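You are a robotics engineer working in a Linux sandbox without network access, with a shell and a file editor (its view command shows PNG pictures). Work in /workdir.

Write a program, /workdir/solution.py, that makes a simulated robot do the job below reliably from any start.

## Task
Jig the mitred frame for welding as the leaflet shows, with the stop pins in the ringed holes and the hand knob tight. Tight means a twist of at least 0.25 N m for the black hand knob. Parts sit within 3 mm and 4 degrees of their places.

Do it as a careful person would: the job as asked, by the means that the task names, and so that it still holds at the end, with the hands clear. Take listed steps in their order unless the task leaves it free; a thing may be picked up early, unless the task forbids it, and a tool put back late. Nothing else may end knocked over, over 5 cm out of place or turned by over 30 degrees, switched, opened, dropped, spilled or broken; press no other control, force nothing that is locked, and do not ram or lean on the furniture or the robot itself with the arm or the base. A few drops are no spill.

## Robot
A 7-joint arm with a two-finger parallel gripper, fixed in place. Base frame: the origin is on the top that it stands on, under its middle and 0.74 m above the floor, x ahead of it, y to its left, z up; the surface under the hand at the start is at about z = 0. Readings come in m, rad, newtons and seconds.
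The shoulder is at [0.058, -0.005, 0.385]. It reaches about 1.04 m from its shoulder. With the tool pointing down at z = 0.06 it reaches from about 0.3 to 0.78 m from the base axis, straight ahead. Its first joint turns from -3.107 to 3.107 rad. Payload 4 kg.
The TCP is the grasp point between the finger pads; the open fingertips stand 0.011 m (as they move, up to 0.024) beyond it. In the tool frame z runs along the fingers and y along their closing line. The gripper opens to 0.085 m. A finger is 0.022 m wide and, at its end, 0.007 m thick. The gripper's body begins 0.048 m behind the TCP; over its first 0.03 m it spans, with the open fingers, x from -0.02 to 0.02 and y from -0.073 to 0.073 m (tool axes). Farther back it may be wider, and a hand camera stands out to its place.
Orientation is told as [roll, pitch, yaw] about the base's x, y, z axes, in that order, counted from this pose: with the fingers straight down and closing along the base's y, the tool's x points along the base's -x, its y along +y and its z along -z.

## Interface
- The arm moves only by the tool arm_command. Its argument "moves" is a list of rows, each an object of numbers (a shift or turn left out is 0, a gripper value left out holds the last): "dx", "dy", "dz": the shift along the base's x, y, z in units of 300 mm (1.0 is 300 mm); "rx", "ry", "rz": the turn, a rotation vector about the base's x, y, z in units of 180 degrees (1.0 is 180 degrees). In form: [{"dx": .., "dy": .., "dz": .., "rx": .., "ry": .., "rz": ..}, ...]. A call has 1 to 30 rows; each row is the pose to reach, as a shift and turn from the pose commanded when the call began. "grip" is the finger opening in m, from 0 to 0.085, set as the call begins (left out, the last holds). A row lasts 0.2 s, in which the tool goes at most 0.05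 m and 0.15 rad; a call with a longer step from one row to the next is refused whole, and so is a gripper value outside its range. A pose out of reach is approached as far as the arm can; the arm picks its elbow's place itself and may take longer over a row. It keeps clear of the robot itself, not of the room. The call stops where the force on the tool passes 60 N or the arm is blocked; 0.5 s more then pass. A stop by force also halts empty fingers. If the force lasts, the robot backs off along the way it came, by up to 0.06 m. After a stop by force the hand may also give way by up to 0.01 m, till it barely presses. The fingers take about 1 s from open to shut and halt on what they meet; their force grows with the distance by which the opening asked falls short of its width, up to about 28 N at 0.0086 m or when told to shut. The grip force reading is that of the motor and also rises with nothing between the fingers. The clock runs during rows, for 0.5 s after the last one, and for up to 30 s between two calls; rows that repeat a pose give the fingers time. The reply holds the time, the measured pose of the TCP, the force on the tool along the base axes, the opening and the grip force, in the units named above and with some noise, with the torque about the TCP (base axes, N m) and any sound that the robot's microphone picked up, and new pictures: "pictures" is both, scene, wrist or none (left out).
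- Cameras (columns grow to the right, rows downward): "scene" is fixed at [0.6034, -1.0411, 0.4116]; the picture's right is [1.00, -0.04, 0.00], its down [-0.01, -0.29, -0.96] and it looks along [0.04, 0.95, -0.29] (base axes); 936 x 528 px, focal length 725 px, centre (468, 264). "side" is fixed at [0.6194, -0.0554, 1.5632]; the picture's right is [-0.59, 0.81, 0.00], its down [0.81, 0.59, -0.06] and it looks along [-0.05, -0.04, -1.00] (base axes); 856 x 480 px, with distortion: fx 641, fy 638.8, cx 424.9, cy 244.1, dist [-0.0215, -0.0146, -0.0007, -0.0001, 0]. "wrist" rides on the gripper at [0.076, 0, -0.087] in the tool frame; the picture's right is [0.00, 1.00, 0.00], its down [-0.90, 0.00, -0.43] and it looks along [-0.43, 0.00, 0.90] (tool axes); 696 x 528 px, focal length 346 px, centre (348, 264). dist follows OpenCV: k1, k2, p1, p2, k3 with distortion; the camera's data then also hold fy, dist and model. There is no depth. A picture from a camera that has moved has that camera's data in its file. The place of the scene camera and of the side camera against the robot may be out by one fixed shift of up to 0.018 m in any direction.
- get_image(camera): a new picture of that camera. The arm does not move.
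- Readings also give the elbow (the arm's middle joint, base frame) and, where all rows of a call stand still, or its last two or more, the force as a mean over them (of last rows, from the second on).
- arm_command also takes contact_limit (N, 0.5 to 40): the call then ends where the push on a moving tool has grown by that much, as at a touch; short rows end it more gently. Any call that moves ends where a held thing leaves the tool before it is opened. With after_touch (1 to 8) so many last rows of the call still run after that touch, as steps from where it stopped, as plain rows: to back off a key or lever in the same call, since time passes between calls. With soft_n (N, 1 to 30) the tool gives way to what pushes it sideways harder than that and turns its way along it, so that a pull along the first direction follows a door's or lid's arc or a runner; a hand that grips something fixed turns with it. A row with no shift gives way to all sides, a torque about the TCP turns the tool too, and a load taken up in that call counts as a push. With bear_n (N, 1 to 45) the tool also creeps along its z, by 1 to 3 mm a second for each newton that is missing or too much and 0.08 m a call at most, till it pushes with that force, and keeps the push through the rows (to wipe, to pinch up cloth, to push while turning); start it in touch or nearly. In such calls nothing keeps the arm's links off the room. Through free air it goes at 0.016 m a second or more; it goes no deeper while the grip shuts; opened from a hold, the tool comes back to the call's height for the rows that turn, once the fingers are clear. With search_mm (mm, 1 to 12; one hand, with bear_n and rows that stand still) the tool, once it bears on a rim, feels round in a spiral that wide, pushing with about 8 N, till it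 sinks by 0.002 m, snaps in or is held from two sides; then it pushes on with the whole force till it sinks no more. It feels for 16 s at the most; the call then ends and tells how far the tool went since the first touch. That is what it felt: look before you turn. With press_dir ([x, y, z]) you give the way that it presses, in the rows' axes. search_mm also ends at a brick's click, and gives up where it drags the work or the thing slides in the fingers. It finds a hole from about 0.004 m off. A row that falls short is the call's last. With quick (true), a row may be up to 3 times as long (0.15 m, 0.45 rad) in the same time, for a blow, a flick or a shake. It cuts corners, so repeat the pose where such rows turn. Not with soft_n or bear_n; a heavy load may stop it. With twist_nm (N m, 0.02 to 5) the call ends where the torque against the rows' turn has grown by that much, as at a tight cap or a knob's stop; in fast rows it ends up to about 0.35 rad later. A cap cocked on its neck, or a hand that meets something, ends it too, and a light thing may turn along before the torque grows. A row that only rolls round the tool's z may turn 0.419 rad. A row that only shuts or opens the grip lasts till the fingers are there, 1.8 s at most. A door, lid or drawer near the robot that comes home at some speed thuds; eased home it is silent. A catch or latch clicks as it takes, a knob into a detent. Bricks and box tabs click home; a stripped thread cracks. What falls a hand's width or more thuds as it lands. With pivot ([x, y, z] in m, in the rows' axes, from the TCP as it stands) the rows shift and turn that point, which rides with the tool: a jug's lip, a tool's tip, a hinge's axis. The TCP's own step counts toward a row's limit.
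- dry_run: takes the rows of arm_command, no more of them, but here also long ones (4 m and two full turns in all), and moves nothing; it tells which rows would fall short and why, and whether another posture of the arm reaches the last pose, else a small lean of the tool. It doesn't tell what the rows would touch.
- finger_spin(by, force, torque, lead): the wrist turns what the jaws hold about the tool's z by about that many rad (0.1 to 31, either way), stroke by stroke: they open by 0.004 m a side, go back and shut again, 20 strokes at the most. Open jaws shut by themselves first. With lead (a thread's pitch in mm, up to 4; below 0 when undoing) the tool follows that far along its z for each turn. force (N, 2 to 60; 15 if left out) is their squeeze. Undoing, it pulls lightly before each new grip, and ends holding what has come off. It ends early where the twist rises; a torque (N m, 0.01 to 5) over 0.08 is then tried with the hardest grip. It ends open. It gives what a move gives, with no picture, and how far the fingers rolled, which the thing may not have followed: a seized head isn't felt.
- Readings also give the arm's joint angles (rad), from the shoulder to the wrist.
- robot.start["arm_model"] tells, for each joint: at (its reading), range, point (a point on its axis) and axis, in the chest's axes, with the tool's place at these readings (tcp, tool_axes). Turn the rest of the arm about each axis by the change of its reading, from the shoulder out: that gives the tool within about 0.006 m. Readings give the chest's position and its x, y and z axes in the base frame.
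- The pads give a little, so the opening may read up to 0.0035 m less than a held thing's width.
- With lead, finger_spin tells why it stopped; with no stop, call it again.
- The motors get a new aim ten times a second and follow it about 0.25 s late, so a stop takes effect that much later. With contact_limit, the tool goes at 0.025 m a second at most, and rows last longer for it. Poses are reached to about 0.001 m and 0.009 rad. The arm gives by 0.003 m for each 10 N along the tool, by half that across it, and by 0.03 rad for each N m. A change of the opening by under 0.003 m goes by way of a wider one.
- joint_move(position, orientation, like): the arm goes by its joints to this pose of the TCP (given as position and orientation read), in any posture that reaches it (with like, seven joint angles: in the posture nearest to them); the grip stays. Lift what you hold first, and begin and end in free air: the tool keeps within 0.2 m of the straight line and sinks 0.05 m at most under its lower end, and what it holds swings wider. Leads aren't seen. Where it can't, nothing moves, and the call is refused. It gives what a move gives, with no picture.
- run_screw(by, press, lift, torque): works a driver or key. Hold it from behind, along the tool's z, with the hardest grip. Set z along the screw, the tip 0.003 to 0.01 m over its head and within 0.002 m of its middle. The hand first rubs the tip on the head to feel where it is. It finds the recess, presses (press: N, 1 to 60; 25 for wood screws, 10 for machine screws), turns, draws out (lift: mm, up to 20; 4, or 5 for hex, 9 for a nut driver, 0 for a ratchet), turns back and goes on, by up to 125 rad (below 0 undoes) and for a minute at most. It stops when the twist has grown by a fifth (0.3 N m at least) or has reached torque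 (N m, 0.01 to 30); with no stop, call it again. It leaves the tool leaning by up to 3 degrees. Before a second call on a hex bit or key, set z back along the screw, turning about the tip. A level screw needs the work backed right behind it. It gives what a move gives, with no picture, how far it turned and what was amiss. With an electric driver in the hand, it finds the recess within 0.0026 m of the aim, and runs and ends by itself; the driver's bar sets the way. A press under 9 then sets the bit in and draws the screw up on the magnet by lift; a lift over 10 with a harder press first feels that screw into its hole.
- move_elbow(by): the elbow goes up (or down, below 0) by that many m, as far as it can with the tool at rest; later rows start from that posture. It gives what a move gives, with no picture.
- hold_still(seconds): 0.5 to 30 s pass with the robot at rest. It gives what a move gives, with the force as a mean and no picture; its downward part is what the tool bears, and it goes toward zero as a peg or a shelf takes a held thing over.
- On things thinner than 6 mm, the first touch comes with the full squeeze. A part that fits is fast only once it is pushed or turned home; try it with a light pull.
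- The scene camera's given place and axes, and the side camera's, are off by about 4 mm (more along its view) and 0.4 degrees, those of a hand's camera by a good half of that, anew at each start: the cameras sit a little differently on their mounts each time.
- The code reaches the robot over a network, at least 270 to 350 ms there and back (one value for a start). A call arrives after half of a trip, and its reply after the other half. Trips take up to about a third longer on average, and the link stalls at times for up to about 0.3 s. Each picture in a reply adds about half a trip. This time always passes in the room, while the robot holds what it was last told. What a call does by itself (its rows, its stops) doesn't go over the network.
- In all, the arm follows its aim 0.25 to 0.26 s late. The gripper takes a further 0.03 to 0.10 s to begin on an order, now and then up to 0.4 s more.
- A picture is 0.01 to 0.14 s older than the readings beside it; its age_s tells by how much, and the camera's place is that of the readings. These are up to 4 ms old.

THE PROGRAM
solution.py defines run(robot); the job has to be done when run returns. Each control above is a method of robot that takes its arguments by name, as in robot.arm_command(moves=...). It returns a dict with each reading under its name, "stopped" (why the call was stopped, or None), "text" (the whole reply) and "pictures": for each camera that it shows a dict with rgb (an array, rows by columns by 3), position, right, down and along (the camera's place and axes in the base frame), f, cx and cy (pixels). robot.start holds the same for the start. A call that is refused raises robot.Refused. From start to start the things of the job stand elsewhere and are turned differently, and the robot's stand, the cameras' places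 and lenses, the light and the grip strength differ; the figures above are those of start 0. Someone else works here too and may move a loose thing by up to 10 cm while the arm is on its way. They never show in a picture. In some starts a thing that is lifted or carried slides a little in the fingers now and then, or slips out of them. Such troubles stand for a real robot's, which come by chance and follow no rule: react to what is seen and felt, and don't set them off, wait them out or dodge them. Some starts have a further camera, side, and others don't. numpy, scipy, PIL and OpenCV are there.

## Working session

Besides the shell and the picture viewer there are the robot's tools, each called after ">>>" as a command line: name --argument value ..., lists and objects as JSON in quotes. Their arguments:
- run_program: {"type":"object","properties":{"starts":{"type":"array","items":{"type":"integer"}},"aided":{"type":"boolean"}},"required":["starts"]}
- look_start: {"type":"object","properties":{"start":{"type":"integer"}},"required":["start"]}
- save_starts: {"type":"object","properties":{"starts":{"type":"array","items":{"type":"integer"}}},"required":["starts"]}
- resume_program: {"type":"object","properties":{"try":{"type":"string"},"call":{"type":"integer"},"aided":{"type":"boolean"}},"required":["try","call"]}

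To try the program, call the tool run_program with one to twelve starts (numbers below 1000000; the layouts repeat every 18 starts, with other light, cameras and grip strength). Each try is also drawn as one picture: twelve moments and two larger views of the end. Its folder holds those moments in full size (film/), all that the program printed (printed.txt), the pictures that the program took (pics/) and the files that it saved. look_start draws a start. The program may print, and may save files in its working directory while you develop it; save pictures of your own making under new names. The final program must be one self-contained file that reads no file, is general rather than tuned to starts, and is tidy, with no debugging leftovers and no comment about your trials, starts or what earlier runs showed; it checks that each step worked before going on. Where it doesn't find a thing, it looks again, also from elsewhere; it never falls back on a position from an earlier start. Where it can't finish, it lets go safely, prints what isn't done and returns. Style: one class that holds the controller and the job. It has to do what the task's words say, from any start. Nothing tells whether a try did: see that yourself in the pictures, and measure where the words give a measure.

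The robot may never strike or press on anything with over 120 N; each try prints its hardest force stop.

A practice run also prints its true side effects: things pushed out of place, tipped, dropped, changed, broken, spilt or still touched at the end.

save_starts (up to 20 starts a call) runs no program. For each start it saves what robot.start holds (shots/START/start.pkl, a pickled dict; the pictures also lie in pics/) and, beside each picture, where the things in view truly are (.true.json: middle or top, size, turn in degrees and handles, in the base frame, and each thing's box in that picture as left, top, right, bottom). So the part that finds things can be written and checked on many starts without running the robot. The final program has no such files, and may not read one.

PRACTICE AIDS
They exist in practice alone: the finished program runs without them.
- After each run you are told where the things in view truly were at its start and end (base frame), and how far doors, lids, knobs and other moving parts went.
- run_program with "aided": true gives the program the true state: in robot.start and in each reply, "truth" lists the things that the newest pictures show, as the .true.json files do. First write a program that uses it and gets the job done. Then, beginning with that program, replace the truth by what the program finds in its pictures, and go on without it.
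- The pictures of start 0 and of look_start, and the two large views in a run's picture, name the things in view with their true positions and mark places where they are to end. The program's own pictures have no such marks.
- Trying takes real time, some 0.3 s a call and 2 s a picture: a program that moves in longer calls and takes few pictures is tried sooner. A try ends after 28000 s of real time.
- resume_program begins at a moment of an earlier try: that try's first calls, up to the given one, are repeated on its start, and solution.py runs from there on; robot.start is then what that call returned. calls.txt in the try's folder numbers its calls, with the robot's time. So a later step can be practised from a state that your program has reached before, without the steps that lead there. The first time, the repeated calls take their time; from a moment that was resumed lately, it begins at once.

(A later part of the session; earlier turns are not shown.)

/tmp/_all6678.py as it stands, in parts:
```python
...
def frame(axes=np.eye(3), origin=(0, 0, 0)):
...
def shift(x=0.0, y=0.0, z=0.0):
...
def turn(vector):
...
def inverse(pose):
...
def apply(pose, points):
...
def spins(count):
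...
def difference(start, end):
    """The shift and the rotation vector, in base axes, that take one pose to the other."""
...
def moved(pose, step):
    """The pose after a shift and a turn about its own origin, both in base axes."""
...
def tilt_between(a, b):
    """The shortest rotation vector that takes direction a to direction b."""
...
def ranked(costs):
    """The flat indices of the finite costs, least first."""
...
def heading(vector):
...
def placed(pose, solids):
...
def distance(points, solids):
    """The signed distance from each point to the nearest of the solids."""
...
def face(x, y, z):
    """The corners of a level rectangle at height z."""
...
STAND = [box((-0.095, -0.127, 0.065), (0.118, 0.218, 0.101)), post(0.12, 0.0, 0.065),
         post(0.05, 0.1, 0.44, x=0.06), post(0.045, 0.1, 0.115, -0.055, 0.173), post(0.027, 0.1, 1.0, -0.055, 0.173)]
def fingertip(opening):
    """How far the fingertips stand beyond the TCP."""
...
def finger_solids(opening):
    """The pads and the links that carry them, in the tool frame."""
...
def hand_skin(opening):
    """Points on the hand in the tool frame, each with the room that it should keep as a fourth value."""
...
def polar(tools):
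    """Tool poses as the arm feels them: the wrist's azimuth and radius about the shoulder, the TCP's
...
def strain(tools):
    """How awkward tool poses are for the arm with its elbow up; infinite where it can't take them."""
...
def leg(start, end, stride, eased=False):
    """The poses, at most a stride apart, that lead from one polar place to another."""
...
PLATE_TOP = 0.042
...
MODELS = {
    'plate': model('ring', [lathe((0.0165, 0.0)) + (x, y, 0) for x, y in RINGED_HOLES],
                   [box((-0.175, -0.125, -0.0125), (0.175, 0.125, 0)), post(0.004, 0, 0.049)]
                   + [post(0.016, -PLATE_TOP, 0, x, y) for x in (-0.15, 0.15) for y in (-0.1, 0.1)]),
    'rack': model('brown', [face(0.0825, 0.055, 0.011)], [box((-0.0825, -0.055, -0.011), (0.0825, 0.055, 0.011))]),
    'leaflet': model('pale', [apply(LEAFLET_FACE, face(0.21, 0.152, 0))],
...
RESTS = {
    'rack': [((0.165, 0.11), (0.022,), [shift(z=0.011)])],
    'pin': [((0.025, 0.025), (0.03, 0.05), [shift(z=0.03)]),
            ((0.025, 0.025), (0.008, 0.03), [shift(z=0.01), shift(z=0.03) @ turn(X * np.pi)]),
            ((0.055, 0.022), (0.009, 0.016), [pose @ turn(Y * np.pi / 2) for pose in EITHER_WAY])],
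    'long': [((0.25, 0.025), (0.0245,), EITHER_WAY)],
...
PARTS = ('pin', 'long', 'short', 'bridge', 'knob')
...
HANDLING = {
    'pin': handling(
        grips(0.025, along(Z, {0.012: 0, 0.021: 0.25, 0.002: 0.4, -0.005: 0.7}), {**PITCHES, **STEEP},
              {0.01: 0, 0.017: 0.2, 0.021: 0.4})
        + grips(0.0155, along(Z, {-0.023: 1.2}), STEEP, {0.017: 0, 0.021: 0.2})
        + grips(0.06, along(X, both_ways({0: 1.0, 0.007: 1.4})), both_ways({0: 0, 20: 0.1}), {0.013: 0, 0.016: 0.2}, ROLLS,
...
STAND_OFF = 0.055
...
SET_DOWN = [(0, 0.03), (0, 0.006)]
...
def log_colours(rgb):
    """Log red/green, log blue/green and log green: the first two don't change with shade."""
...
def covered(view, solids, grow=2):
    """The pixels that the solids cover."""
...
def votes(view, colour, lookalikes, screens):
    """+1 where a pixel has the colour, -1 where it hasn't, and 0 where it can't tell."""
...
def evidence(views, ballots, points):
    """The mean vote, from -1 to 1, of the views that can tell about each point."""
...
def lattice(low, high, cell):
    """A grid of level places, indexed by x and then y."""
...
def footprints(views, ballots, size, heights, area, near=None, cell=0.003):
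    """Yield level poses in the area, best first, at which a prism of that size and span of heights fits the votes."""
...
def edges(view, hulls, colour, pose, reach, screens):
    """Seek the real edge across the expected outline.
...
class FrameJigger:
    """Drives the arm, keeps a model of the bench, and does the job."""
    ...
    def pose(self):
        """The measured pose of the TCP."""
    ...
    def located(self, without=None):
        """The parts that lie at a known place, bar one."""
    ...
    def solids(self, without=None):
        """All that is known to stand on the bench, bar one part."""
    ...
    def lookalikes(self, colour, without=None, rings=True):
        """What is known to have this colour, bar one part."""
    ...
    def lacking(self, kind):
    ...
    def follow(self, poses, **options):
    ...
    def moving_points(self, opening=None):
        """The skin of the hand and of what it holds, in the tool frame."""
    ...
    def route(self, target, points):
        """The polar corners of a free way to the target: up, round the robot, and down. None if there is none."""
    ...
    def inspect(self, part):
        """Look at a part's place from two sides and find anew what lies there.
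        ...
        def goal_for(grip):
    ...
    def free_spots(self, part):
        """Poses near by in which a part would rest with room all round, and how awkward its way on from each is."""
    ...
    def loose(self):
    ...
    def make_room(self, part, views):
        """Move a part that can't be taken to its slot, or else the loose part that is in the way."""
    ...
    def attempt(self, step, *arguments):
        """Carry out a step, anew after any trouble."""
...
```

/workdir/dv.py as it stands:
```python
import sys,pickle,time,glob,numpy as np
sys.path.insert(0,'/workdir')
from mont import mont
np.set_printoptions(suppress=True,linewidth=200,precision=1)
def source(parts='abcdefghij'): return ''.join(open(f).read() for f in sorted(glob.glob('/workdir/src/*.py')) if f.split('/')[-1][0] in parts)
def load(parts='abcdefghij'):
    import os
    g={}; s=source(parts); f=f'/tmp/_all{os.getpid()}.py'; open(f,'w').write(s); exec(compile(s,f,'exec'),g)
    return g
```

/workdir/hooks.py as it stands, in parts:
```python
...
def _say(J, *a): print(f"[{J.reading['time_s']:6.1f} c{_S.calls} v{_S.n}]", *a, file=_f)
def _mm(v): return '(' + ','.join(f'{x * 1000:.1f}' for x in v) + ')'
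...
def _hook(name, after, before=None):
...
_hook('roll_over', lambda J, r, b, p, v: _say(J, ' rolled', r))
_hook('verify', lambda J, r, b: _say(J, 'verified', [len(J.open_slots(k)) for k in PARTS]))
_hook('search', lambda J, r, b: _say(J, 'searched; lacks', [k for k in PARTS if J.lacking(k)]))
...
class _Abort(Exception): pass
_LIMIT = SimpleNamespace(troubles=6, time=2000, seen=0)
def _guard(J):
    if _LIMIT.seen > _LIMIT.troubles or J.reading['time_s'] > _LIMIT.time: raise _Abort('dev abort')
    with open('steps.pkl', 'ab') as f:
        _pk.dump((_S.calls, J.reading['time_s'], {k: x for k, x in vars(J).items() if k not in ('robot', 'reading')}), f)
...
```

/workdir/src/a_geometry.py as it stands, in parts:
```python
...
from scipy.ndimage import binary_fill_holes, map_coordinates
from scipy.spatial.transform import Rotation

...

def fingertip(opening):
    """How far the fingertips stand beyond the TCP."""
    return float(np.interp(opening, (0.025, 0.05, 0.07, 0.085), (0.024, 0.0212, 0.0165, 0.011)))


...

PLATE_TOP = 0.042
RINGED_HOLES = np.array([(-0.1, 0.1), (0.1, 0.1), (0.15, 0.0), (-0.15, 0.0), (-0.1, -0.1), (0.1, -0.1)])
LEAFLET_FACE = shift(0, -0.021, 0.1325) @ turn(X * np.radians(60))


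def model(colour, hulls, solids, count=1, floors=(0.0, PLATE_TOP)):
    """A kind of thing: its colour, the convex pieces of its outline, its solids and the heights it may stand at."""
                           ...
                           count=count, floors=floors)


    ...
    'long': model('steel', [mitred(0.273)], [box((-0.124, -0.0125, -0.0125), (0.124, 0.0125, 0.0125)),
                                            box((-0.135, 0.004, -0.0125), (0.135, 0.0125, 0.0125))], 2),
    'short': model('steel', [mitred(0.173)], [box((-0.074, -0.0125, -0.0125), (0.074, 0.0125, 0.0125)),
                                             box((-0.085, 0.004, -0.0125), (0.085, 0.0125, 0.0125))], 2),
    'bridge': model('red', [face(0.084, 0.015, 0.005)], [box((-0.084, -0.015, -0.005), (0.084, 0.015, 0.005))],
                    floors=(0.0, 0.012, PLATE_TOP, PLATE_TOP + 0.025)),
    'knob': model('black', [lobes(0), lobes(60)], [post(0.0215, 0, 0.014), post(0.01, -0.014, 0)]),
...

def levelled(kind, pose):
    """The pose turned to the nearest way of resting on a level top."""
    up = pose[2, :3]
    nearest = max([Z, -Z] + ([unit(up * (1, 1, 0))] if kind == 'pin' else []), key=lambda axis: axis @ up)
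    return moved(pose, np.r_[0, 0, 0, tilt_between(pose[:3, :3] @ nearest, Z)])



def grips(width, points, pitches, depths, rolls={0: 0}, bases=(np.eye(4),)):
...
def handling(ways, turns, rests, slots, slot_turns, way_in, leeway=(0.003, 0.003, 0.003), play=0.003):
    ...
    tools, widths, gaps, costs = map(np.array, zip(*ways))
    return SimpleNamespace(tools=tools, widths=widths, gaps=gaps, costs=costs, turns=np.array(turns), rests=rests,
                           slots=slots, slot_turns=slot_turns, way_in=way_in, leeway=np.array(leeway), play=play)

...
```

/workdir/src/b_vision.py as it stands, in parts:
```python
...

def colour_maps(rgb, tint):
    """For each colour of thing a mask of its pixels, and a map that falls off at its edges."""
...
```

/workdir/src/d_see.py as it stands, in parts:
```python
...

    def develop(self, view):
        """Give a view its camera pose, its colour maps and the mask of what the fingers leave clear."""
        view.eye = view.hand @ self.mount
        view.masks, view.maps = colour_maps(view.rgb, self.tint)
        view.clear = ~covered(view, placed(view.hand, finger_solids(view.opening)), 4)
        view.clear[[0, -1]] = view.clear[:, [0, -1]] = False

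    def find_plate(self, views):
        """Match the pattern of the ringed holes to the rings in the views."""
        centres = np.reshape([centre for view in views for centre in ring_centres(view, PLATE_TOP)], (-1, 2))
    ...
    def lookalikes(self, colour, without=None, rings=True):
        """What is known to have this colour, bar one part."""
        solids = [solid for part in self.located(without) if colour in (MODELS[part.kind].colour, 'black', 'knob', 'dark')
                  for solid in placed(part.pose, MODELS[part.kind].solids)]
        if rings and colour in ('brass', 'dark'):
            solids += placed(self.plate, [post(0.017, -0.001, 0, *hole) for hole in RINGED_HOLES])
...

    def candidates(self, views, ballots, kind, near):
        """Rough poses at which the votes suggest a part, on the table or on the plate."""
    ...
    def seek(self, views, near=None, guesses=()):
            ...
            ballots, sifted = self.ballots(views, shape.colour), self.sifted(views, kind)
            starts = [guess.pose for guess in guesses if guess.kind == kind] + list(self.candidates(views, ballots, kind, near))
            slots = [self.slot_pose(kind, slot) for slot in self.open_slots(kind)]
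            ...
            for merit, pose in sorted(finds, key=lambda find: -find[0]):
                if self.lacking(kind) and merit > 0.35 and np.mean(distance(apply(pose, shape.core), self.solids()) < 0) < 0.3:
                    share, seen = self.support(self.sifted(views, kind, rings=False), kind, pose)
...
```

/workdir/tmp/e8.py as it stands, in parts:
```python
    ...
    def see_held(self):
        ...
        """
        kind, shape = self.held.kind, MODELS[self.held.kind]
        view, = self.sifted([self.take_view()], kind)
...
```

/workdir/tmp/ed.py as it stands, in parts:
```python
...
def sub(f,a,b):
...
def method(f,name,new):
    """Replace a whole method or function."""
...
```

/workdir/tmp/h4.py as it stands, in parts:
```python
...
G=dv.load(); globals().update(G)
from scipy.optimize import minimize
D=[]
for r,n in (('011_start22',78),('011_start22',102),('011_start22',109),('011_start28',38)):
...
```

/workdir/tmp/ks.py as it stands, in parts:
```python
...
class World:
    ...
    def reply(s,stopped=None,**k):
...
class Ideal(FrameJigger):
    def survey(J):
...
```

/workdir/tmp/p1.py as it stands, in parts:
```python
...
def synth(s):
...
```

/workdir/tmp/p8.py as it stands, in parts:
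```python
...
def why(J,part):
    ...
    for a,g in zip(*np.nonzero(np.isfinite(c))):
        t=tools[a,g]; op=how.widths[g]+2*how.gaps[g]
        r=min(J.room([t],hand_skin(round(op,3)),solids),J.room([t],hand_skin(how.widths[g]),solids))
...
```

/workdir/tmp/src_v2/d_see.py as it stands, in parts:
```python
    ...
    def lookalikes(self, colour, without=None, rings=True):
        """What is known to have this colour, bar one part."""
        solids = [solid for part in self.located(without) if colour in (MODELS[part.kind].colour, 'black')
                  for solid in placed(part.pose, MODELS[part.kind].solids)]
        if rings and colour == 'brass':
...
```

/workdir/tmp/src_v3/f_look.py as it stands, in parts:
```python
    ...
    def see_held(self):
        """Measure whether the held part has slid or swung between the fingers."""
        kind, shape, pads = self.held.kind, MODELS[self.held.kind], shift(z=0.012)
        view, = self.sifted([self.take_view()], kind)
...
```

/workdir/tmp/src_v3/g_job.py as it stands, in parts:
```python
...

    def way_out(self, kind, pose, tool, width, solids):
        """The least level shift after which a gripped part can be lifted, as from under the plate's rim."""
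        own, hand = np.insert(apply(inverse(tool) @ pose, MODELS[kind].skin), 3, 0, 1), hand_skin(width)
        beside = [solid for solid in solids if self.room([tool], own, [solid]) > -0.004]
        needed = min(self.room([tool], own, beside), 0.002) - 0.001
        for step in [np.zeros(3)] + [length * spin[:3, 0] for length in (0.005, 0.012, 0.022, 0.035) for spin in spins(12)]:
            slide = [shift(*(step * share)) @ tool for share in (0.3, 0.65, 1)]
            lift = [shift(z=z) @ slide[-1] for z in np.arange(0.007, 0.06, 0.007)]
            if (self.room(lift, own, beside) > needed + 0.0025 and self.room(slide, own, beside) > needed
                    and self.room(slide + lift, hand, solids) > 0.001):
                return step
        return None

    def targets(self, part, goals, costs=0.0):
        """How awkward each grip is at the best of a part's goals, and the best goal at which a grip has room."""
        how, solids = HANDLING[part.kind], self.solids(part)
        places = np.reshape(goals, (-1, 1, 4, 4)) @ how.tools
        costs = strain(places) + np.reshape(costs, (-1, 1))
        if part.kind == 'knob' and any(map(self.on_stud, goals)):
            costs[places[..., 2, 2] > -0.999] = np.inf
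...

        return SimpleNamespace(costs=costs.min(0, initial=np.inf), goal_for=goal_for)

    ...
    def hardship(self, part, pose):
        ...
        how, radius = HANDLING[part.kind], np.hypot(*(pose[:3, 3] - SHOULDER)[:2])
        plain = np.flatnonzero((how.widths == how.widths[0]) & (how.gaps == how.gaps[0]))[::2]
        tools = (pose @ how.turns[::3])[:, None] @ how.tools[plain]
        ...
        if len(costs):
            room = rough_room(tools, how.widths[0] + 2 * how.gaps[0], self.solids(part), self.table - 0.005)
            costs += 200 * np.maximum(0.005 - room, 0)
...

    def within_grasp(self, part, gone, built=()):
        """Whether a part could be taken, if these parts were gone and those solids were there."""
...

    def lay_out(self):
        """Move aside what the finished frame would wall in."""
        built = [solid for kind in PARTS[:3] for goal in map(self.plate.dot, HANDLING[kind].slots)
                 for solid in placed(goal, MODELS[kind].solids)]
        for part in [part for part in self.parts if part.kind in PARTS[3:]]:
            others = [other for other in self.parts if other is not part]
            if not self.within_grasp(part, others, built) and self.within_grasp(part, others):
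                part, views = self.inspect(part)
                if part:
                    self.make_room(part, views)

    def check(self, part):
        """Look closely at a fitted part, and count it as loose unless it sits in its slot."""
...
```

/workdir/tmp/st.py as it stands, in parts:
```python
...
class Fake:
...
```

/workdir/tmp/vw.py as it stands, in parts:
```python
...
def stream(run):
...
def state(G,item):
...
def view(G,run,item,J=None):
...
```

View /workdir/tmp/o.png

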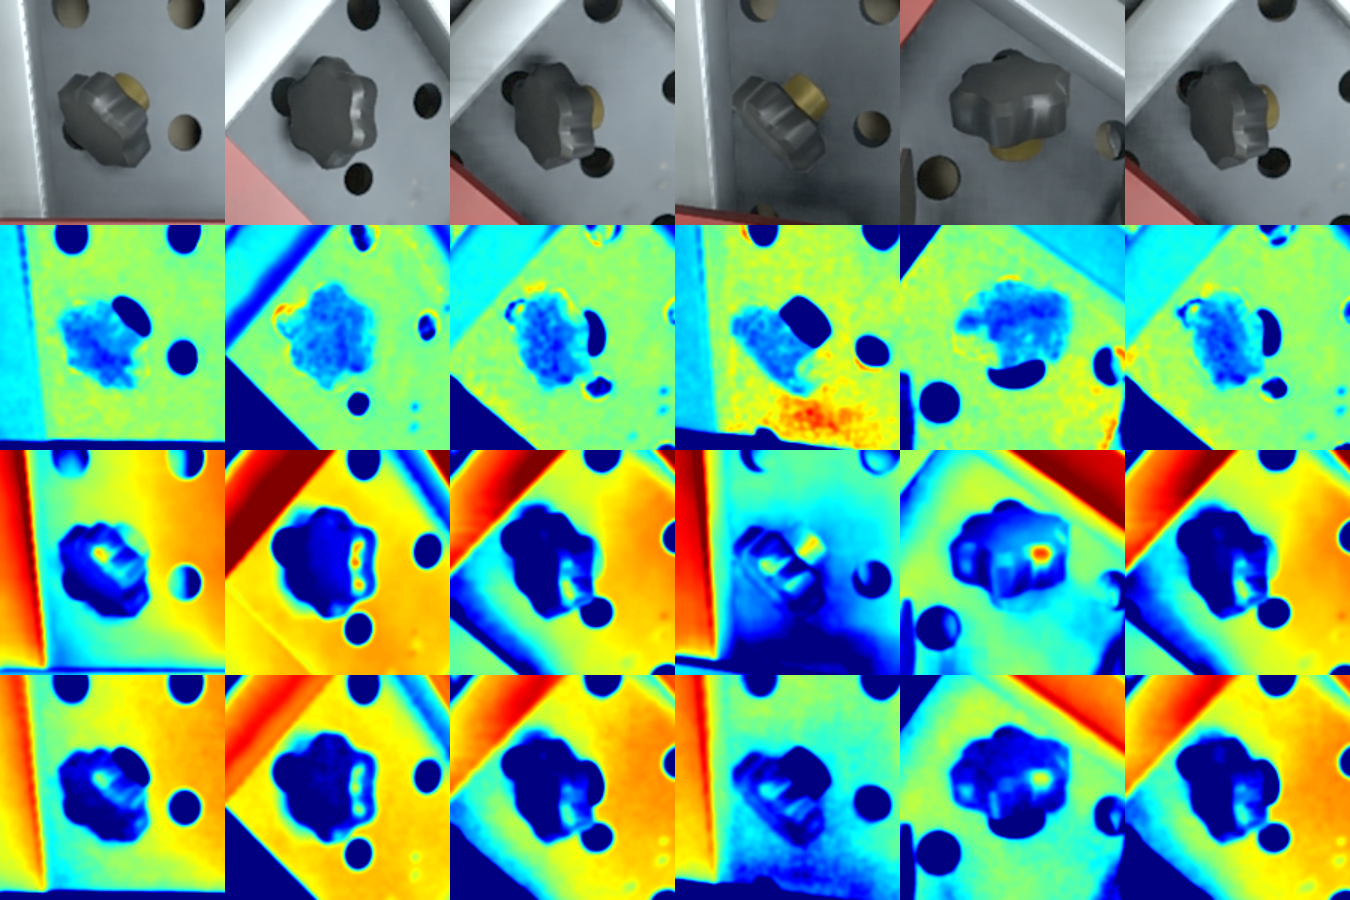

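```bash
cd /workdir/tmp; python3 - <<'E'
from ed import *
method(B,'colour_maps','''
def colour_maps(rgb, tint, plate):
    """For each colour of thing a mask of its pixels, and a map that falls off at its edges.

    Within the pixels of the plate, grey things are told by how they differ from it.
    """
    redness, blueness, light = log_colours(rgb)
    glare = (rgb[..., 1] > 244) & (blueness < min(-0.08, tint[1] + 0.15))
    lit, white = light > np.log(22), light > np.log(225)
    redness, blueness = redness - tint[0], blueness - tint[1]
    table = (np.hypot(redness, blueness) < 0.07) & (light > np.log(60))
    light = light - (np.median(light[table]) if table.sum() > 2000 else np.log(160))
    grey = (blueness > 0.12) & (redness < -0.045)
    brass = ((blueness < -0.16) | glare) & (redness < 0.28) & lit
    sheen = cv2.GaussianBlur(blueness - redness + 0.3 * light, (0, 0), 0.8)
    bare = plate * np.clip((sheen - np.median(sheen[plate])) / 0.15 + 1.3, 0, 1) if plate.any() else 0.0
    shaded = plate & (light < np.percentile(light[plate], 35) + 0.45) if plate.any() else plate
    black, steel = (grey | (light < -1.3)) & (bare < 0.5), grey & (light > -0.7)
    hub = binary_fill_holes(brass | (light > 0.25) & ~grey & ~table)
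    masks = {'table': table, 'brass': brass | (binary_fill_holes(brass) & white), 'steel': steel, 'bright': steel & ~shaded,
             'black': black, 'hub': hub, 'knob': black | hub, 'pale': grey & (light > -0.35),
             'red': (redness > 0.33) & (blueness > -0.3) & lit, 'ring': (blueness < 0.13) & (light > -0.7),
             'brown': (blueness > 0.055) & (np.abs(redness - 0.05) < 0.12) & (light > -1.5)}
    greyness = np.clip(blueness / 0.25, 0, 1)
    return masks, dict(masks, steel=np.float16(greyness + 1.5 * light), black=np.float16(greyness - 1.8 * light - bare),
                       red=np.float16(masks['red'] * np.clip(2 + light, 0, 1.5)))
''')
method(D,'develop','''
    def develop(self, view):
        """Give a view its camera pose, the mask of what the fingers leave clear, and its colour maps."""
        view.eye = view.hand @ self.mount
        view.clear = ~covered(view, placed(view.hand, finger_solids(view.opening)), 4)
        view.clear[[0, -1]] = view.clear[:, [0, -1]] = False
        plate = view.clear & covered(view, self.fixtures.get('plate', [])[:1], 0)
        view.masks, view.maps = colour_maps(view.rgb, self.tint, plate)
''')
sub(D,"""if colour in (MODELS[part.kind].colour, 'black', 'knob', 'dark')\n""","""if colour in (MODELS[part.kind].colour, 'black')\n""")
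sub(D,"if rings and colour in ('brass', 'dark'):","if rings and colour in ('brass', 'black'):")
method(D,'ballots','''
    def ballots(self, views, colour, on_plate=False):
        """The views' votes for a further thing of this colour; the look of what is already known doesn't count."""
        screens = [solid for solid in self.solids() if solid is not self.fixtures['wall'][0]]
        greys = [solid for name, solids in self.fixtures.items() for solid in solids
                 if name == 'leaflet' or name != 'wall' and colour not in ('brass', 'red') and not on_plate]
        mask = 'knob' if colour == 'black' else 'bright' if colour == 'steel' and on_plate else colour
        return [votes(view, mask, self.lookalikes(colour) + greys, screens) for view in views]
''')
method(D,'candidates','''
    def candidates(self, views, kind, near):
        """Rough poses at which the votes suggest a part, on the table or on the plate."""
        top = apply(self.plate, 1.12 * face(0.175, 0.125, 0)[[0, 2, 3, 1]])[:, :2]
        for area, floor in ((self.bench, self.table), (top, self.table + PLATE_TOP)):
            ballots = self.ballots(views, MODELS[kind].colour, area is top)
            for size, heights, rests in RESTS[kind]:
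                places = footprints(views, ballots, size, np.add(heights, floor), area, near)
                for place, rest in product(islice(places, self.lacking(kind) + (1 if kind == 'knob' else 3)), rests):
                    yield shift(z=floor) @ place @ rest
''')
sub(D,"self.candidates(views, ballots, kind, near)","self.candidates(views, kind, near)")
E
R=018_start54; python3 t9.py 017_start38:35,36 017_start42:32,33 $R:93,94 $R:99,100 $R:104,105 $R:124,125 $R:134,135 $R:137,138 $R:149,150 $R:169,170 $R:199,200 $R:106-113 $R:114-123 $R:1-14
```

```text
start38:35,36 true 180 0.014 -> tilt180 dir-69 err[-0.4 -0.1  0.3] m0.97 18 1s | t180 q0.98 s0.99 | t0 q0.69 s0.42 | t55 q0.47 s0.37
start42:32,33 true 0 0.014 -> tilt0 dir-175 err[ 0.2 -0.8  0.1] m0.88 24 2s | t0 q0.89 s1.00 | t55 q0.61 s0.99 | t180 q0.36 s0.37
start54:93,94 true 0 0.014 -> tilt0 dir-144 err[-0.1  0.5 -0.1] m0.89 72 4s | t0 q0.89 s1.00 | t55 q0.49 s0.99 | t180 q0.46 s1.00
start54:99,100 true 54 0.016 -> tilt55 dir-136 err[ 0.6  0.9 -0.1] m0.84 18 1s | t55 q0.85 s1.00 | t0 q0.71 s1.00 | t180 q0.61 s0.07
start54:104,105 true 55 0.058 -> tilt55 dir92 err[-0.1 -1.4 -0.1] m0.77 36 2s | t55 q0.82 s0.95 | t0 q0.62 s0.91 | t180 q0.41 s0.07
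start54:124,125 true 55 0.058 -> [] 36 2s | t0 q0.21 s0.89 | t55 q0.22 s0.80 | t180 q0.33 s0.07
start54:134,135 true 55 0.058 -> [] 36 2s | t0 q0.30 s0.83 | t55 q0.29 s0.83 | t180 q0.40 s0.07
start54:137,138 true 55 0.058 -> tilt55 dir93 err[-0.2 -1.4 -0.1] m0.80 36 2s | t55 q0.82 s0.98 | t0 q0.59 s0.96 | t180 q0.50 s0.07
start54:149,150 true 55 0.058 -> tilt55 dir92 err[ 0.1 -1.  -0.1] m0.73 36 2s | t55 q0.76 s0.96 | t0 q0.51 s0.94 | t180 q0.39 s0.07
start54:169,170 true 55 0.058 -> tilt55 dir92 err[ 0.  -0.9 -0.1] m0.71 36 2s | t55 q0.74 s0.96 | t0 q0.51 s0.94 | t180 q0.40 s0.07
start54:199,200 true 55 0.058 -> [] 36 2s | t0 q0.25 s0.88 | t55 q0.24 s0.83 | t180 q0.30 s0.20
start54:106-113 true 55 0.058 -> tilt0 dir149 err[-424.6  133.9  -44.1] m0.57 72 14s | t0 q0.61 s0.93 | t55 q0.62 s0.90 | t180 q0.45 s0.50
start54:114-123 true 55 0.058 -> [] 72 18s | t55 q0.73 s0.97 | t0 q0.59 s0.94 | t180 q0.57 s0.77
start54:1-14 true 0 0.014 -> tilt0 dir155 err[ 1.3  0.1 -0.1] m0.91 72 28s | t0 q0.92 s0.98 | t55 q0.65 s0.93 | t180 q0.65 s0.71
```

```bash
cd /workdir/tmp; cat > t12.py <<'E'
from vw import *
G=dv.load(); globals().update(G)
r='018_start54'; S=stream(r); ims=[]
for ns in ((124,125),(199,200),range(114,124)):
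    J=state(G,S[ns[-1]-1]); J.parts=[p for p in J.parts if p.kind!='knob']; V=[view(G,r,S[n-1],J) for n in ns]; b=J.ballots(V,'black',True)
    top = apply(J.plate, 1.12 * face(0.175, 0.125, 0)[[0, 2, 3, 1]])[:, :2]
    print([(apply(inverse(J.plate),p[:3,3])[:2]*1000).round().tolist() for p in islice(footprints(V,b,(0.038,0.038),(0.066,),top),8)])
    g=apply(J.plate,np.insert(lattice((-0.22,-0.16),(0.22,0.16),0.001),2,0.024,-1))
    ims.append(np.uint8(127+127*evidence(V,b,g)))
cv2.imwrite('o.png',np.hstack(ims))
E
python3 t12.py
```

```text
[[-42.0, 104.0], [55.0, 23.0], [30.0, 15.0], [17.0, 104.0], [-157.0, 91.0], [38.0, 40.0], [-153.0, 44.0], [-13.0, 100.0]]
[[-42.0, 104.0], [55.0, 23.0], [30.0, 15.0], [-8.0, 104.0], [47.0, 49.0], [-153.0, 53.0], [-153.0, 87.0], [21.0, 100.0]]
[[42.0, 36.0], [55.0, 6.0], [-25.0, -23.0], [64.0, 49.0], [-30.0, 32.0], [-157.0, 49.0], [-38.0, -45.0], [38.0, 100.0]]
```

View /workdir/tmp/o.png

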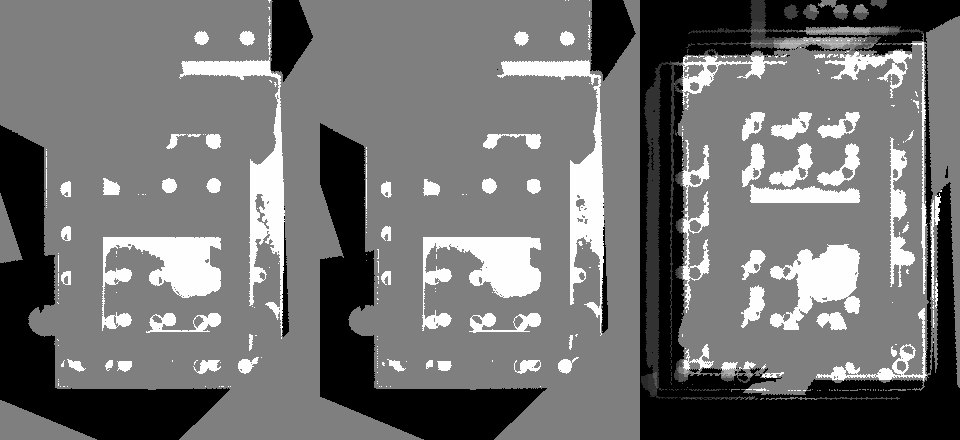

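```bash
cd /workdir/tmp; python3 - <<'E'
from ed import *
method(D,'ballots','''
    def ballots(self, views, colour, on_plate=False):
        """The views' votes for a further thing of this colour; the look of what is already known doesn't count."""
        fixed = [solid for name, solids in self.fixtures.items() if name != 'wall' and not on_plate for solid in solids]
        screens = fixed + self.part_solids()
        lookalikes = self.lookalikes(colour) + self.fixtures['leaflet'] + (STAND if on_plate else [])
        mask = 'knob' if colour == 'black' else 'bright' if colour == 'steel' and on_plate else colour
        return [votes(view, mask, lookalikes + ([] if colour in ('brass', 'red') else fixed), screens) for view in views]
''')
method(D,'solids','''
    def part_solids(self, without=None):
        return [solid for part in self.located(without) for solid in placed(part.pose, MODELS[part.kind].solids)]

    def solids(self, without=None):
        """All that is known to stand on the bench, bar one part."""
        return sum(self.fixtures.values(), []) + self.part_solids(without)
''')
sub(D,"if self.lacking(kind) and merit > 0.35 and np.mean(distance(apply(pose, shape.core), self.solids()) < 0) < 0.3:",
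"""inside = np.mean(distance(apply(pose, shape.core), self.solids()) < 0)
                if self.lacking(kind) and merit > (0.6 if kind == 'knob' else 0.35) and inside < 0.3:""")
E
R=018_start54; python3 t9.py $R:104,105 $R:124,125 $R:134,135 $R:137,138 $R:149,150 $R:169,170 $R:199,200 $R:106-113 $R:114-123; ls ../runs | tr '\n' ' '; for r in ../runs/*; do [ -f $r/views.pkl ] && echo -n "$(basename $r):$(ls $r/pics/*_wrist.png | wc -l) "; done
```

```text
start54:104,105 true 55 0.058 -> tilt55 dir92 err[-0.1 -1.4 -0.1] m0.77 18 1s | t55 q0.82 s0.95 | t0 q0.63 s0.92 | t180 q0.47 s0.07
start54:124,125 true 55 0.058 -> tilt55 dir93 err[ 0.  -1.  -0.1] m0.61 36 3s | t55 q0.64 s0.96 | t0 q0.40 s0.95 | t180 q0.33 s0.07
start54:134,135 true 55 0.058 -> tilt55 dir92 err[ 0.1 -1.  -0.1] m0.71 36 3s | t55 q0.74 s0.95 | t23 q0.40 s0.94 | t180 q0.39 s0.07
start54:137,138 true 55 0.058 -> tilt55 dir92 err[-0.3 -1.4 -0.1] m0.80 33 2s | t55 q0.82 s0.98 | t0 q0.57 s0.96 | t180 q0.50 s0.07
start54:149,150 true 55 0.058 -> tilt55 dir92 err[ 0.1 -1.  -0.1] m0.73 36 3s | t55 q0.76 s0.96 | t0 q0.51 s0.94 | t180 q0.24 s0.16
start54:169,170 true 55 0.058 -> tilt55 dir92 err[ 0.  -0.9 -0.1] m0.71 36 3s | t55 q0.74 s0.96 | t0 q0.51 s0.94 | t180 q0.27 s0.25
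start54:199,200 true 55 0.058 -> tilt55 dir93 err[ 0.3 -0.9 -0.1] m0.63 36 3s | t55 q0.66 s0.96 | t0 q0.43 s0.96 | t180 q0.30 s0.20
start54:106-113 true 55 0.058 -> tilt55 dir93 err[-0.5 -1.  -0.1] m0.69 54 16s | t55 q0.80 s0.86 | t0 q0.61 s0.93 | t180 q0.45 s0.50
start54:114-123 true 55 0.058 -> tilt55 dir91 err[-0.7 -0.9 -0.1] m0.69 54 18s | t55 q0.73 s0.97 | t0 q0.59 s0.94 | t180 q0.57 s0.77
002_start1 003_start0 004_start1 005_start1 006_start1 007_start1 008_start1 009_start0 009_start4 009_start5 009_start7 010_start18 010_start19 010_start20 010_start21 010_start22 010_start23 010_start24 010_start25 010_start26 011_start19 011_start21 011_start22 011_start28 012_start21 012_start22 013_start21 013_start22 014_start18 014_start23 015_start36 015_start42 016_start36 016_start38 017_start38 017_start42 018_start54 018_start59 011_start19:11 011_start21:122 011_start22:116 011_start28:119 012_start21:132 012_start22:71 013_start21:105 013_start22:96 014_start18:115 014_start23:51 015_start36:63 015_start42:50 016_start36:44 016_start38:37 017_start38:38 017_start42:38 018_start54:270 018_start59:57 
```

```bash
cd /workdir/tmp; python3 - <<'E'
from ed import *
sub(D,"(0.6 if kind == 'knob' else 0.35)","(0.55 if kind == 'knob' else 0.35)")
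sub(A,"from scipy.spatial","from scipy.optimize import minimize\nfrom scipy.spatial")
sub(A,"def fingertip(opening):","PADS = shift(z=0.012)\n\n\ndef fingertip(opening):")
sub(A,"(-0.055, 0.173)]\n\n\nPADS","(-0.055, 0.173)]\nPADS") if 0 else None
s=open(A).read().replace("0.173)]\n\n\nPADS","0.173)]\nPADS"); open(A,'w').write(s)
s=open(F).read().replace("kind, shape, pads = self.held.kind, MODELS[self.held.kind], shift(z=0.012)","kind, shape = self.held.kind, MODELS[self.held.kind]").replace("(pads","(PADS").replace("@ pads","@ PADS"); open(F,'w').write(s)
method(A,'levelled','''
def levelled(kind, pose):
    """The pose turned to the nearest way of resting on a level top."""
    up = pose[2, :3]
    if kind == 'pin' and abs(up[2]) < 0.7:
        return frame(turn(Z * heading(pose[:3, 2]))[:3, :3] @ turn(Y * np.pi / 2)[:3, :3], pose[:3, 3])
    return moved(pose, np.r_[0, 0, 0, tilt_between(pose[:3, 2] * np.sign(up[2]), Z)])
''')
method(G,'way_out','''
    def way_out(self, kind, pose, tool, width, solids):
        """The least level shift after which a gripped part can be lifted, as from under the plate's rim."""
        own, hand = np.insert(apply(inverse(tool) @ pose, MODELS[kind].skin), 3, 0, 1), hand_skin(width)
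        beside = [solid for solid in solids if self.room([tool], own, [solid]) > -0.004]
        needed = min(self.room([tool], own, beside), 0.002) - 0.001
        steps = [np.zeros(3)] + [length * spin[:3, 0] for length in (0.0025, 0.006, 0.012, 0.022, 0.035) for spin in spins(12)]
        for margin, step in product((0.0025, 0), steps):
            slide = [shift(*(step * share)) @ tool for share in (0.3, 0.65, 1)]
            lift = [shift(z=z) @ slide[-1] for z in np.arange(0.007, 0.06, 0.007)]
            if (self.room(slide, own, beside) > needed and self.room(lift, own, beside) > needed + margin
                    and self.room(slide + lift, hand, solids) > 0.001):
                return step
        return None
''')
sub(G,"def targets(self, part, goals, costs=0.0):\n        \"\"\"How awkward each grip is at the best of a part's goals, and the best goal at which a grip has room.\"\"\"",
"def targets(self, part, goals, costs=None):\n        \"\"\"How awkward each grip is at the best of a part's goals, and the best goal at which a grip has room.\n\n        Goals that come with costs are mere places to set it down, for which a rough grip will do.\n        \"\"\"")
sub(G,"""        costs = strain(places) + np.reshape(costs, (-1, 1))
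""","""        rough, costs = costs is not None, strain(places) + (0 if costs is None else costs[:, None])
""")
sub(G,"return SimpleNamespace(costs=costs.min(0, initial=np.inf), goal_for=goal_for)","return SimpleNamespace(costs=costs.min(0, initial=np.inf), goal_for=goal_for, rough=rough)")
method(G,'plans','''
    def grip_room(self, tool, width, opening, solids):
        """The least room that the hand has as it comes to a grip and shuts."""
        way = [tool @ shift(z=-back) for back in (0.012, 0.026, 0.04, STAND_OFF)]
        room = self.room([tool], hand_skin(opening), solids)
        if room > -0.004:
            room = min(room, self.room(way, hand_skin(opening), solids), self.room([tool], hand_skin(width), solids) + 0.0003)
        return room if np.isfinite(strain(np.array([tool, way[-1]]))).all() else -1.0

    def eased(self, tool, width, opening, solids):
        """A grip shifted and turned a little about the pads, to where the hand has the most room."""
        def varied(change):
            return (tool @ PADS @ shift(0.004 * change[0], 0, 0.003 * change[1]) @ turn(change[2:] * (0.1, 0.15, 0.1))
                    @ inverse(PADS))

        best = minimize(lambda change: -self.grip_room(varied(change), width, opening, solids), np.zeros(5), method='Nelder-Mead',
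                        bounds=[(-1, 1), (-0.4, 1), (-1, 1), (-1, 1), (-1, 1)],
                        options={'initial_simplex': 0.4 * np.eye(6, 5, -1), 'maxfev': 120})
        return varied(best.x), -best.fun

    def roomy_grips(self, part, pose, targets):
        """Yield (pose as gripped, grip, tool pose, cost) for the grips that have room, easiest first.

        Where a rough grip will do, the nearest misses follow, eased into the room that there is.
        """
        how, solids, misses = HANDLING[part.kind], self.solids(part), []
        starts = pose @ how.turns
        tools = starts[:, None] @ how.tools
        costs = strain(tools) + how.costs + targets.costs
        for failure in self.failures:
            costs += 0.6 * np.exp(-np.sum(((tools - failure)[..., :3, :] * (2, 2, 2, 40)) ** 2, (-1, -2)))
        for start, grip in zip(*np.unravel_index(ranked(costs), costs.shape)):
            room = self.grip_room(tools[start, grip], how.widths[grip], how.openings[grip], solids)
            if room > 0.0015:
                yield starts[start], grip, tools[start, grip], costs[start, grip]
            elif room > -0.004 and targets.rough:
                misses.append((0.0005 * costs[start, grip] - room, start, grip))
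        for _, start, grip in islice((miss for miss in sorted(misses) if targets.goal_for(miss[2]) is not None), 12):
            tool, room = self.eased(tools[start, grip], how.widths[grip], how.openings[grip], solids)
            if room > 0.0012:
                yield starts[start], grip, tool, costs[start, grip]

    def plans(self, part, pose, targets):
        """Yield, easiest first, the grips that suit both a part at this pose and one of its targets."""
        how, stuck = HANDLING[part.kind], 0
        for start, grip, tool, cost in self.roomy_grips(part, pose, targets):
            if targets.goal_for(grip) is not None:
                slide = self.way_out(part.kind, pose, tool, how.widths[grip], self.solids(part))
                if slide is not None:
                    yield SimpleNamespace(start=start, tool=tool, before=tool @ shift(z=-STAND_OFF), width=how.widths[grip],
                                          opening=how.openings[grip], slide=slide, goal=targets.goal_for(grip), cost=cost)
                stuck += slide is None
                if stuck > 25:
                    return
''')
sub(A,"""    return SimpleNamespace(tools=tools, widths=widths, gaps=gaps, costs=costs, turns=np.array(turns), rests=rests,
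                           slots=slots, slot_turns=slot_turns, way_in=way_in, leeway=np.array(leeway), play=play)""",
"""    return SimpleNamespace(tools=tools, widths=widths, openings=np.round(widths + 2 * gaps, 3), costs=costs,
                           turns=np.array(turns), rests=rests, slots=slots, slot_turns=slot_turns, way_in=way_in,
                           leeway=np.array(leeway), play=play)""")
sub(G,"(how.widths == how.widths[0]) & (how.gaps == how.gaps[0])","how.openings == how.openings[0]")
sub(G,"how.widths[0] + 2 * how.gaps[0]","how.openings[0]")
method(G,'within_grasp','''
    def within_grasp(self, part, gone, built=(), rough=True):
        """Whether a part could be lifted, if these parts were gone and those solids were there."""
        parts, self.parts = self.parts, [other for other in self.parts if not any(other is one for one in gone)]
        self.fixtures['built'] = list(built)
        anywhere = SimpleNamespace(costs=0, goal_for=lambda grip: part.pose, rough=rough)
        plan = next(self.plans(part, part.pose, anywhere), None)
        self.parts = parts
        del self.fixtures['built']
        return plan is not None
''')
method(G,'lay_out','''
    def lay_out(self):
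        """Move aside what would be walled in by the time it is needed."""
        for part in self.loose():
            built = [solid for kind in PARTS[:min(PARTS.index(part.kind) + 1, 3)] for slot in HANDLING[kind].slots
                     for solid in placed(self.plate @ slot, MODELS[kind].solids)]
            others = [other for other in self.parts if other is not part]
            if not self.within_grasp(part, others, built, False) and self.within_grasp(part, others):
                part, views = self.inspect(part)
                if part:
                    self.make_room(part, views)
''')
sub('p8.py',"op=how.widths[g]+2*how.gaps[g]","op=how.openings[g]")
E
cat > p10.py <<'E'
from p8 import *
from vw import stream,state
G=globals()
S=stream('018_start59'); J=state(G,S[15]); J.robot=Fake()
k=[p for p in J.parts if p.kind=='pin' and p.pose[2,2]<0.5][0]; k.pose=levelled('pin',k.pose)
S=stream('018_start54'); J3=state(G,S[200]); J3.robot=Fake(); k3=[p for p in J3.parts if p.kind=='knob'][0]
J9=synth(9); k9=[p for p in J9.parts if p.kind=='knob'][0]
e0=FrameJigger.eased
def e(*a):
    r=e0(*a); print('   eased',round(r[1]*1000,1),polar(r[0]).round(2),a[3]); return r
FrameJigger.eased=e
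for J,k in ((J,k),(J9,k9),(J3,k3)):
    t0=time.time(); T=J.targets(k,*J.free_spots(k)); print('targets',time.time()-t0)
    for p in islice(J.plans(k,k.pose,T),2): print(polar(p.tool).round(2),p.opening,p.slide.round(4),p.goal[:3,2:].round(2).tolist(),round(p.cost,2),f'{time.time()-t0:.0f}s')
E
python3 p10.py
```

```text
targets 21.678407669067383
   eased 2.5 [ 1.   0.3  0.  -0.1  0.1  1.5] 0.067
[ 1.   0.3  0.  -0.1  0.1  1.5] 0.067 [0. 0. 0.] [[-0.5, 0.0], [-0.87, 0.49], [0.0, 0.01]] 5.5 32s
   eased 2.9 [ 1.   0.3  0.  -0.1  0.  -1.7] 0.067
[ 1.   0.3  0.  -0.1  0.  -1.7] 0.067 [0. 0. 0.] [[0.5, 0.05], [-0.87, 0.49], [0.0, 0.01]] 5.52 33s
targets 2.232264518737793
   eased 4.7 [ 0.4  0.2  0.  -0.3  0.   0.2] 0.059
[ 0.4  0.2  0.  -0.3  0.   0.2] 0.059 [0. 0. 0.] [[0.0, 0.39], [0.0, -0.22], [1.0, 0.01]] 2.0 7s
   eased 6.2 [ 0.6  0.2  0.  -0.3 -0.   0.1] 0.053
[ 0.6  0.2  0.  -0.3 -0.   0.1] 0.053 [0. 0. 0.] [[0.0, 0.39], [0.0, -0.22], [1.0, 0.01]] 2.15 8s
targets 2.1828713417053223
[-0.3  0.4  0.1  0.1  0.4 -1.4] 0.059 [0. 0. 0.] [[-0.87, 0.56], [0.5, -0.24], [0.0, 0.02]] 6.57 13s
[-0.5  0.4  0.1 -0.   0.6  2. ] 0.059 [0. 0. 0.] [[0.87, 0.56], [-0.5, -0.24], [0.0, 0.02]] 6.63 13s
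```

```bash
cd /workdir/tmp; python3 - <<'E'
from ed import *
method(D,'candidates','''
    def candidates(self, views, kind, near):
        """Rough poses at which the votes suggest a part: on the table, on the plate or on top of the frame."""
        top = apply(self.plate, 1.12 * face(0.175, 0.125, 0)[[0, 2, 3, 1]])[:, :2]
        for area, floors in ((self.bench, [0.0]), (top, [z for z in MODELS[kind].floors if z >= PLATE_TOP])):
            ballots = self.ballots(views, MODELS[kind].colour, area is top)
            for floor, (size, heights, rests) in product(np.add(floors, self.table), RESTS[kind]):
                places = footprints(views, ballots, size, np.add(heights, floor), area, near)
                for place, rest in product(islice(places, self.lacking(kind) + (1 if kind == 'knob' else 3)), rests):
                    yield shift(z=floor) @ place @ rest
''')
sub(A,"(0.135, 0.0125, 0.0125))], 2),","(0.135, 0.0125, 0.0125))], 2, FLOORS),")
sub(A,"(0.085, 0.0125, 0.0125))], 2),","(0.085, 0.0125, 0.0125))], 2, FLOORS),")
sub(A,"floors=(0.0, 0.012, PLATE_TOP, PLATE_TOP + 0.025)),","floors=(0.012, *FLOORS)),")
sub(A,"PLATE_TOP = 0.042\n","PLATE_TOP = 0.042\nFLOORS = (0.0, PLATE_TOP, PLATE_TOP + 0.025)\n")
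sub(A,"floors=(0.0, PLATE_TOP)):","floors=FLOORS[:2]):")
sub(H,"_LIMIT = SimpleNamespace(troubles=6, time=2000, seen=0)","_LIMIT = SimpleNamespace(troubles=6, time=1750, seen=0, scans=3)")
sub(H,"if _LIMIT.seen > _LIMIT.troubles or","if _LIMIT.seen > _LIMIT.troubles or J.scans >= _LIMIT.scans or")
sub(H,"_hook('verify',","_hook('lay_out', lambda J, r, b: _say(J, 'laid out'))\n_hook('verify',")
E
cd ..; cat > x_drop.py <<'E'
_DROP = {'long': 1, 'short': 1, 'bridge': 1, 'knob': 1}
_sweep0, _put0 = FrameJigger.sweep, FrameJigger.put
def _put1(J, goal, way_in):
    kind = J.held.kind
    if way_in is not SET_DOWN and _DROP.get(kind):
        _DROP[kind] -= 1; _LIMIT.time += 100; _LIMIT.troubles += 1
        rng = np.random.default_rng(int(J.reading['time_s'] * 1000))
        stops = J.route(shift(z=way_in[0][1]) @ goal @ inverse(J.hold), J.moving_points())
        poses = sum([leg(a, b, 0.034, True) for a, b in zip(stops, stops[1:]) if np.abs(a - b).max() > 1e-4], [])
        k = int(len(poses) * rng.uniform(0.3, 0.85))
        for i in range(0, k, 25): J.follow(poses[i:min(i + 25, k)])
        _say(J, 'FORCED DROP', kind, _mm(apply(inverse(J.plate), (J.pose @ J.hold)[:3, 3])))
        J.follow([shift(z=0.01 * i) @ pose for i, pose in enumerate(poses[k:k + 3])], grip=0.06)
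    return _put0(J, goal, way_in)
FrameJigger.put = _put1
E
python3 build.py x_drop.py; cd tmp; (python3 ks.py 5 9 0 1 2 3 4 6 7 > ks0.txt 2>&1 &) ; timeout 560 python3 ks.py 8 10 11 12 13 14 15 16 17 > ks1.txt 2>&1; cat ks0.txt ks1.txt | cut -c1-400
```

```text
1693 lines
5 ok 828s cpu52 aside(pin 0>0 27s)
9 ok 838s cpu65 aside(knob 1>1 13s) "the pin caught on something"
0 ok 898s cpu48 aside(pin 0>0 18s) noaside(long 2s) shove(long 90mm -48deg lean0.75,-0.0 0s) aside(knob 1>1 5s)
1 ok 819s cpu45 "the pin caught on something" noaside(long 1s) shove(long 73mm -36deg lean0.37,-0.0 0s)
8 ok 809s cpu15 aside(knob 1>1 2s)
10 ok 781s cpu15 aside(knob 1>1 2s)
11 ok 811s cpu36 aside(pin 0>0 12s) noaside(long 2s) shove(long 90mm -48deg lean0.60,-0.0 0s)
12 ok 772s cpu17 noaside(long 1s) shove(long 90mm -48deg lean0.60,0.0 0s)
13 ok 832s cpu44 "the pin caught on something" noaside(long 2s) shove(long 56mm -24deg lean0.37,-0.0 0s)
14 ok 752s cpu20 
15 ok 802s cpu25 aside(knob 1>1 3s)
16 ok 819s cpu27 noaside(short 3s) shove(short 69mm 49deg lean0.45,0.0 0s) aside(knob 1>1 3s)
17 ok 766s cpu25 noaside(long 1s) shove(long 90mm -48deg lean0.37,-0.0 0s)
```

```bash
cd /workdir/tmp; cat > p12.py <<'E'
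from ks import *
W=World(synth(1),1,0); J=Ideal(W); W.J=J; J.reading=W.reply(); J.survey()
c0=Ideal.creep
def c(J,t):
    a=J.pose.copy(); r=c0(J,t)
    if not r:
        p=apply(W.pose@W.hold,MODELS['pin'].skin); h=hand_skin(round(W.width,3))[:,:3]
        print('creep',difference(a,t).round(4)*1000,difference(a,J.pose).round(4)*1000,apply(inverse(J.plate),(W.pose@W.hold)[:3,3])*1000,{k:(distance(p,s).min().round(4),distance(apply(W.pose,h),s).min().round(4)) for k,s in W.fix.items()}); sys.exit()
    return r
Ideal.creep=c
for _ in range(6): J.attempt(J.fetch,'pin')
E
python3 p12.py; sleep 100; cat ks0.txt | cut -c1-300 | tail -5
```

```text
creep [ 0.  0. 21.  0.  0.  0.] [0. 0. 1. 0. 0. 0.] [-158.4  197.2  -11. ] {'stand': (np.float64(0.3544), np.float64(0.2919)), 'plate': (np.float64(0.0597), np.float64(0.051)), 'rack': (np.float64(0.0876), np.float64(0.0761)), 'leaflet': (np.float64(-0.0037), np.float64(0.0061)), 'wall': (np.float64(0.2203), np.float64(0.1571)), 'cradle': (np.float64(0.2692), np.float64(0.2307))}
2 ok 776s cpu27 noaside(short 3s) shove(short 110mm 0deg lean0.00,0.0 1s)
3 ok 798s cpu18 aside(short 1>1 2s)
4 ok 731s cpu15 
6 ok 856s cpu31 noaside(short 3s) shove(short 150mm 0deg lean-0.04,0.2 2s) aside(knob 1>1 3s)
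7 ok 816s cpu16 aside(knob 1>1 2s)
```

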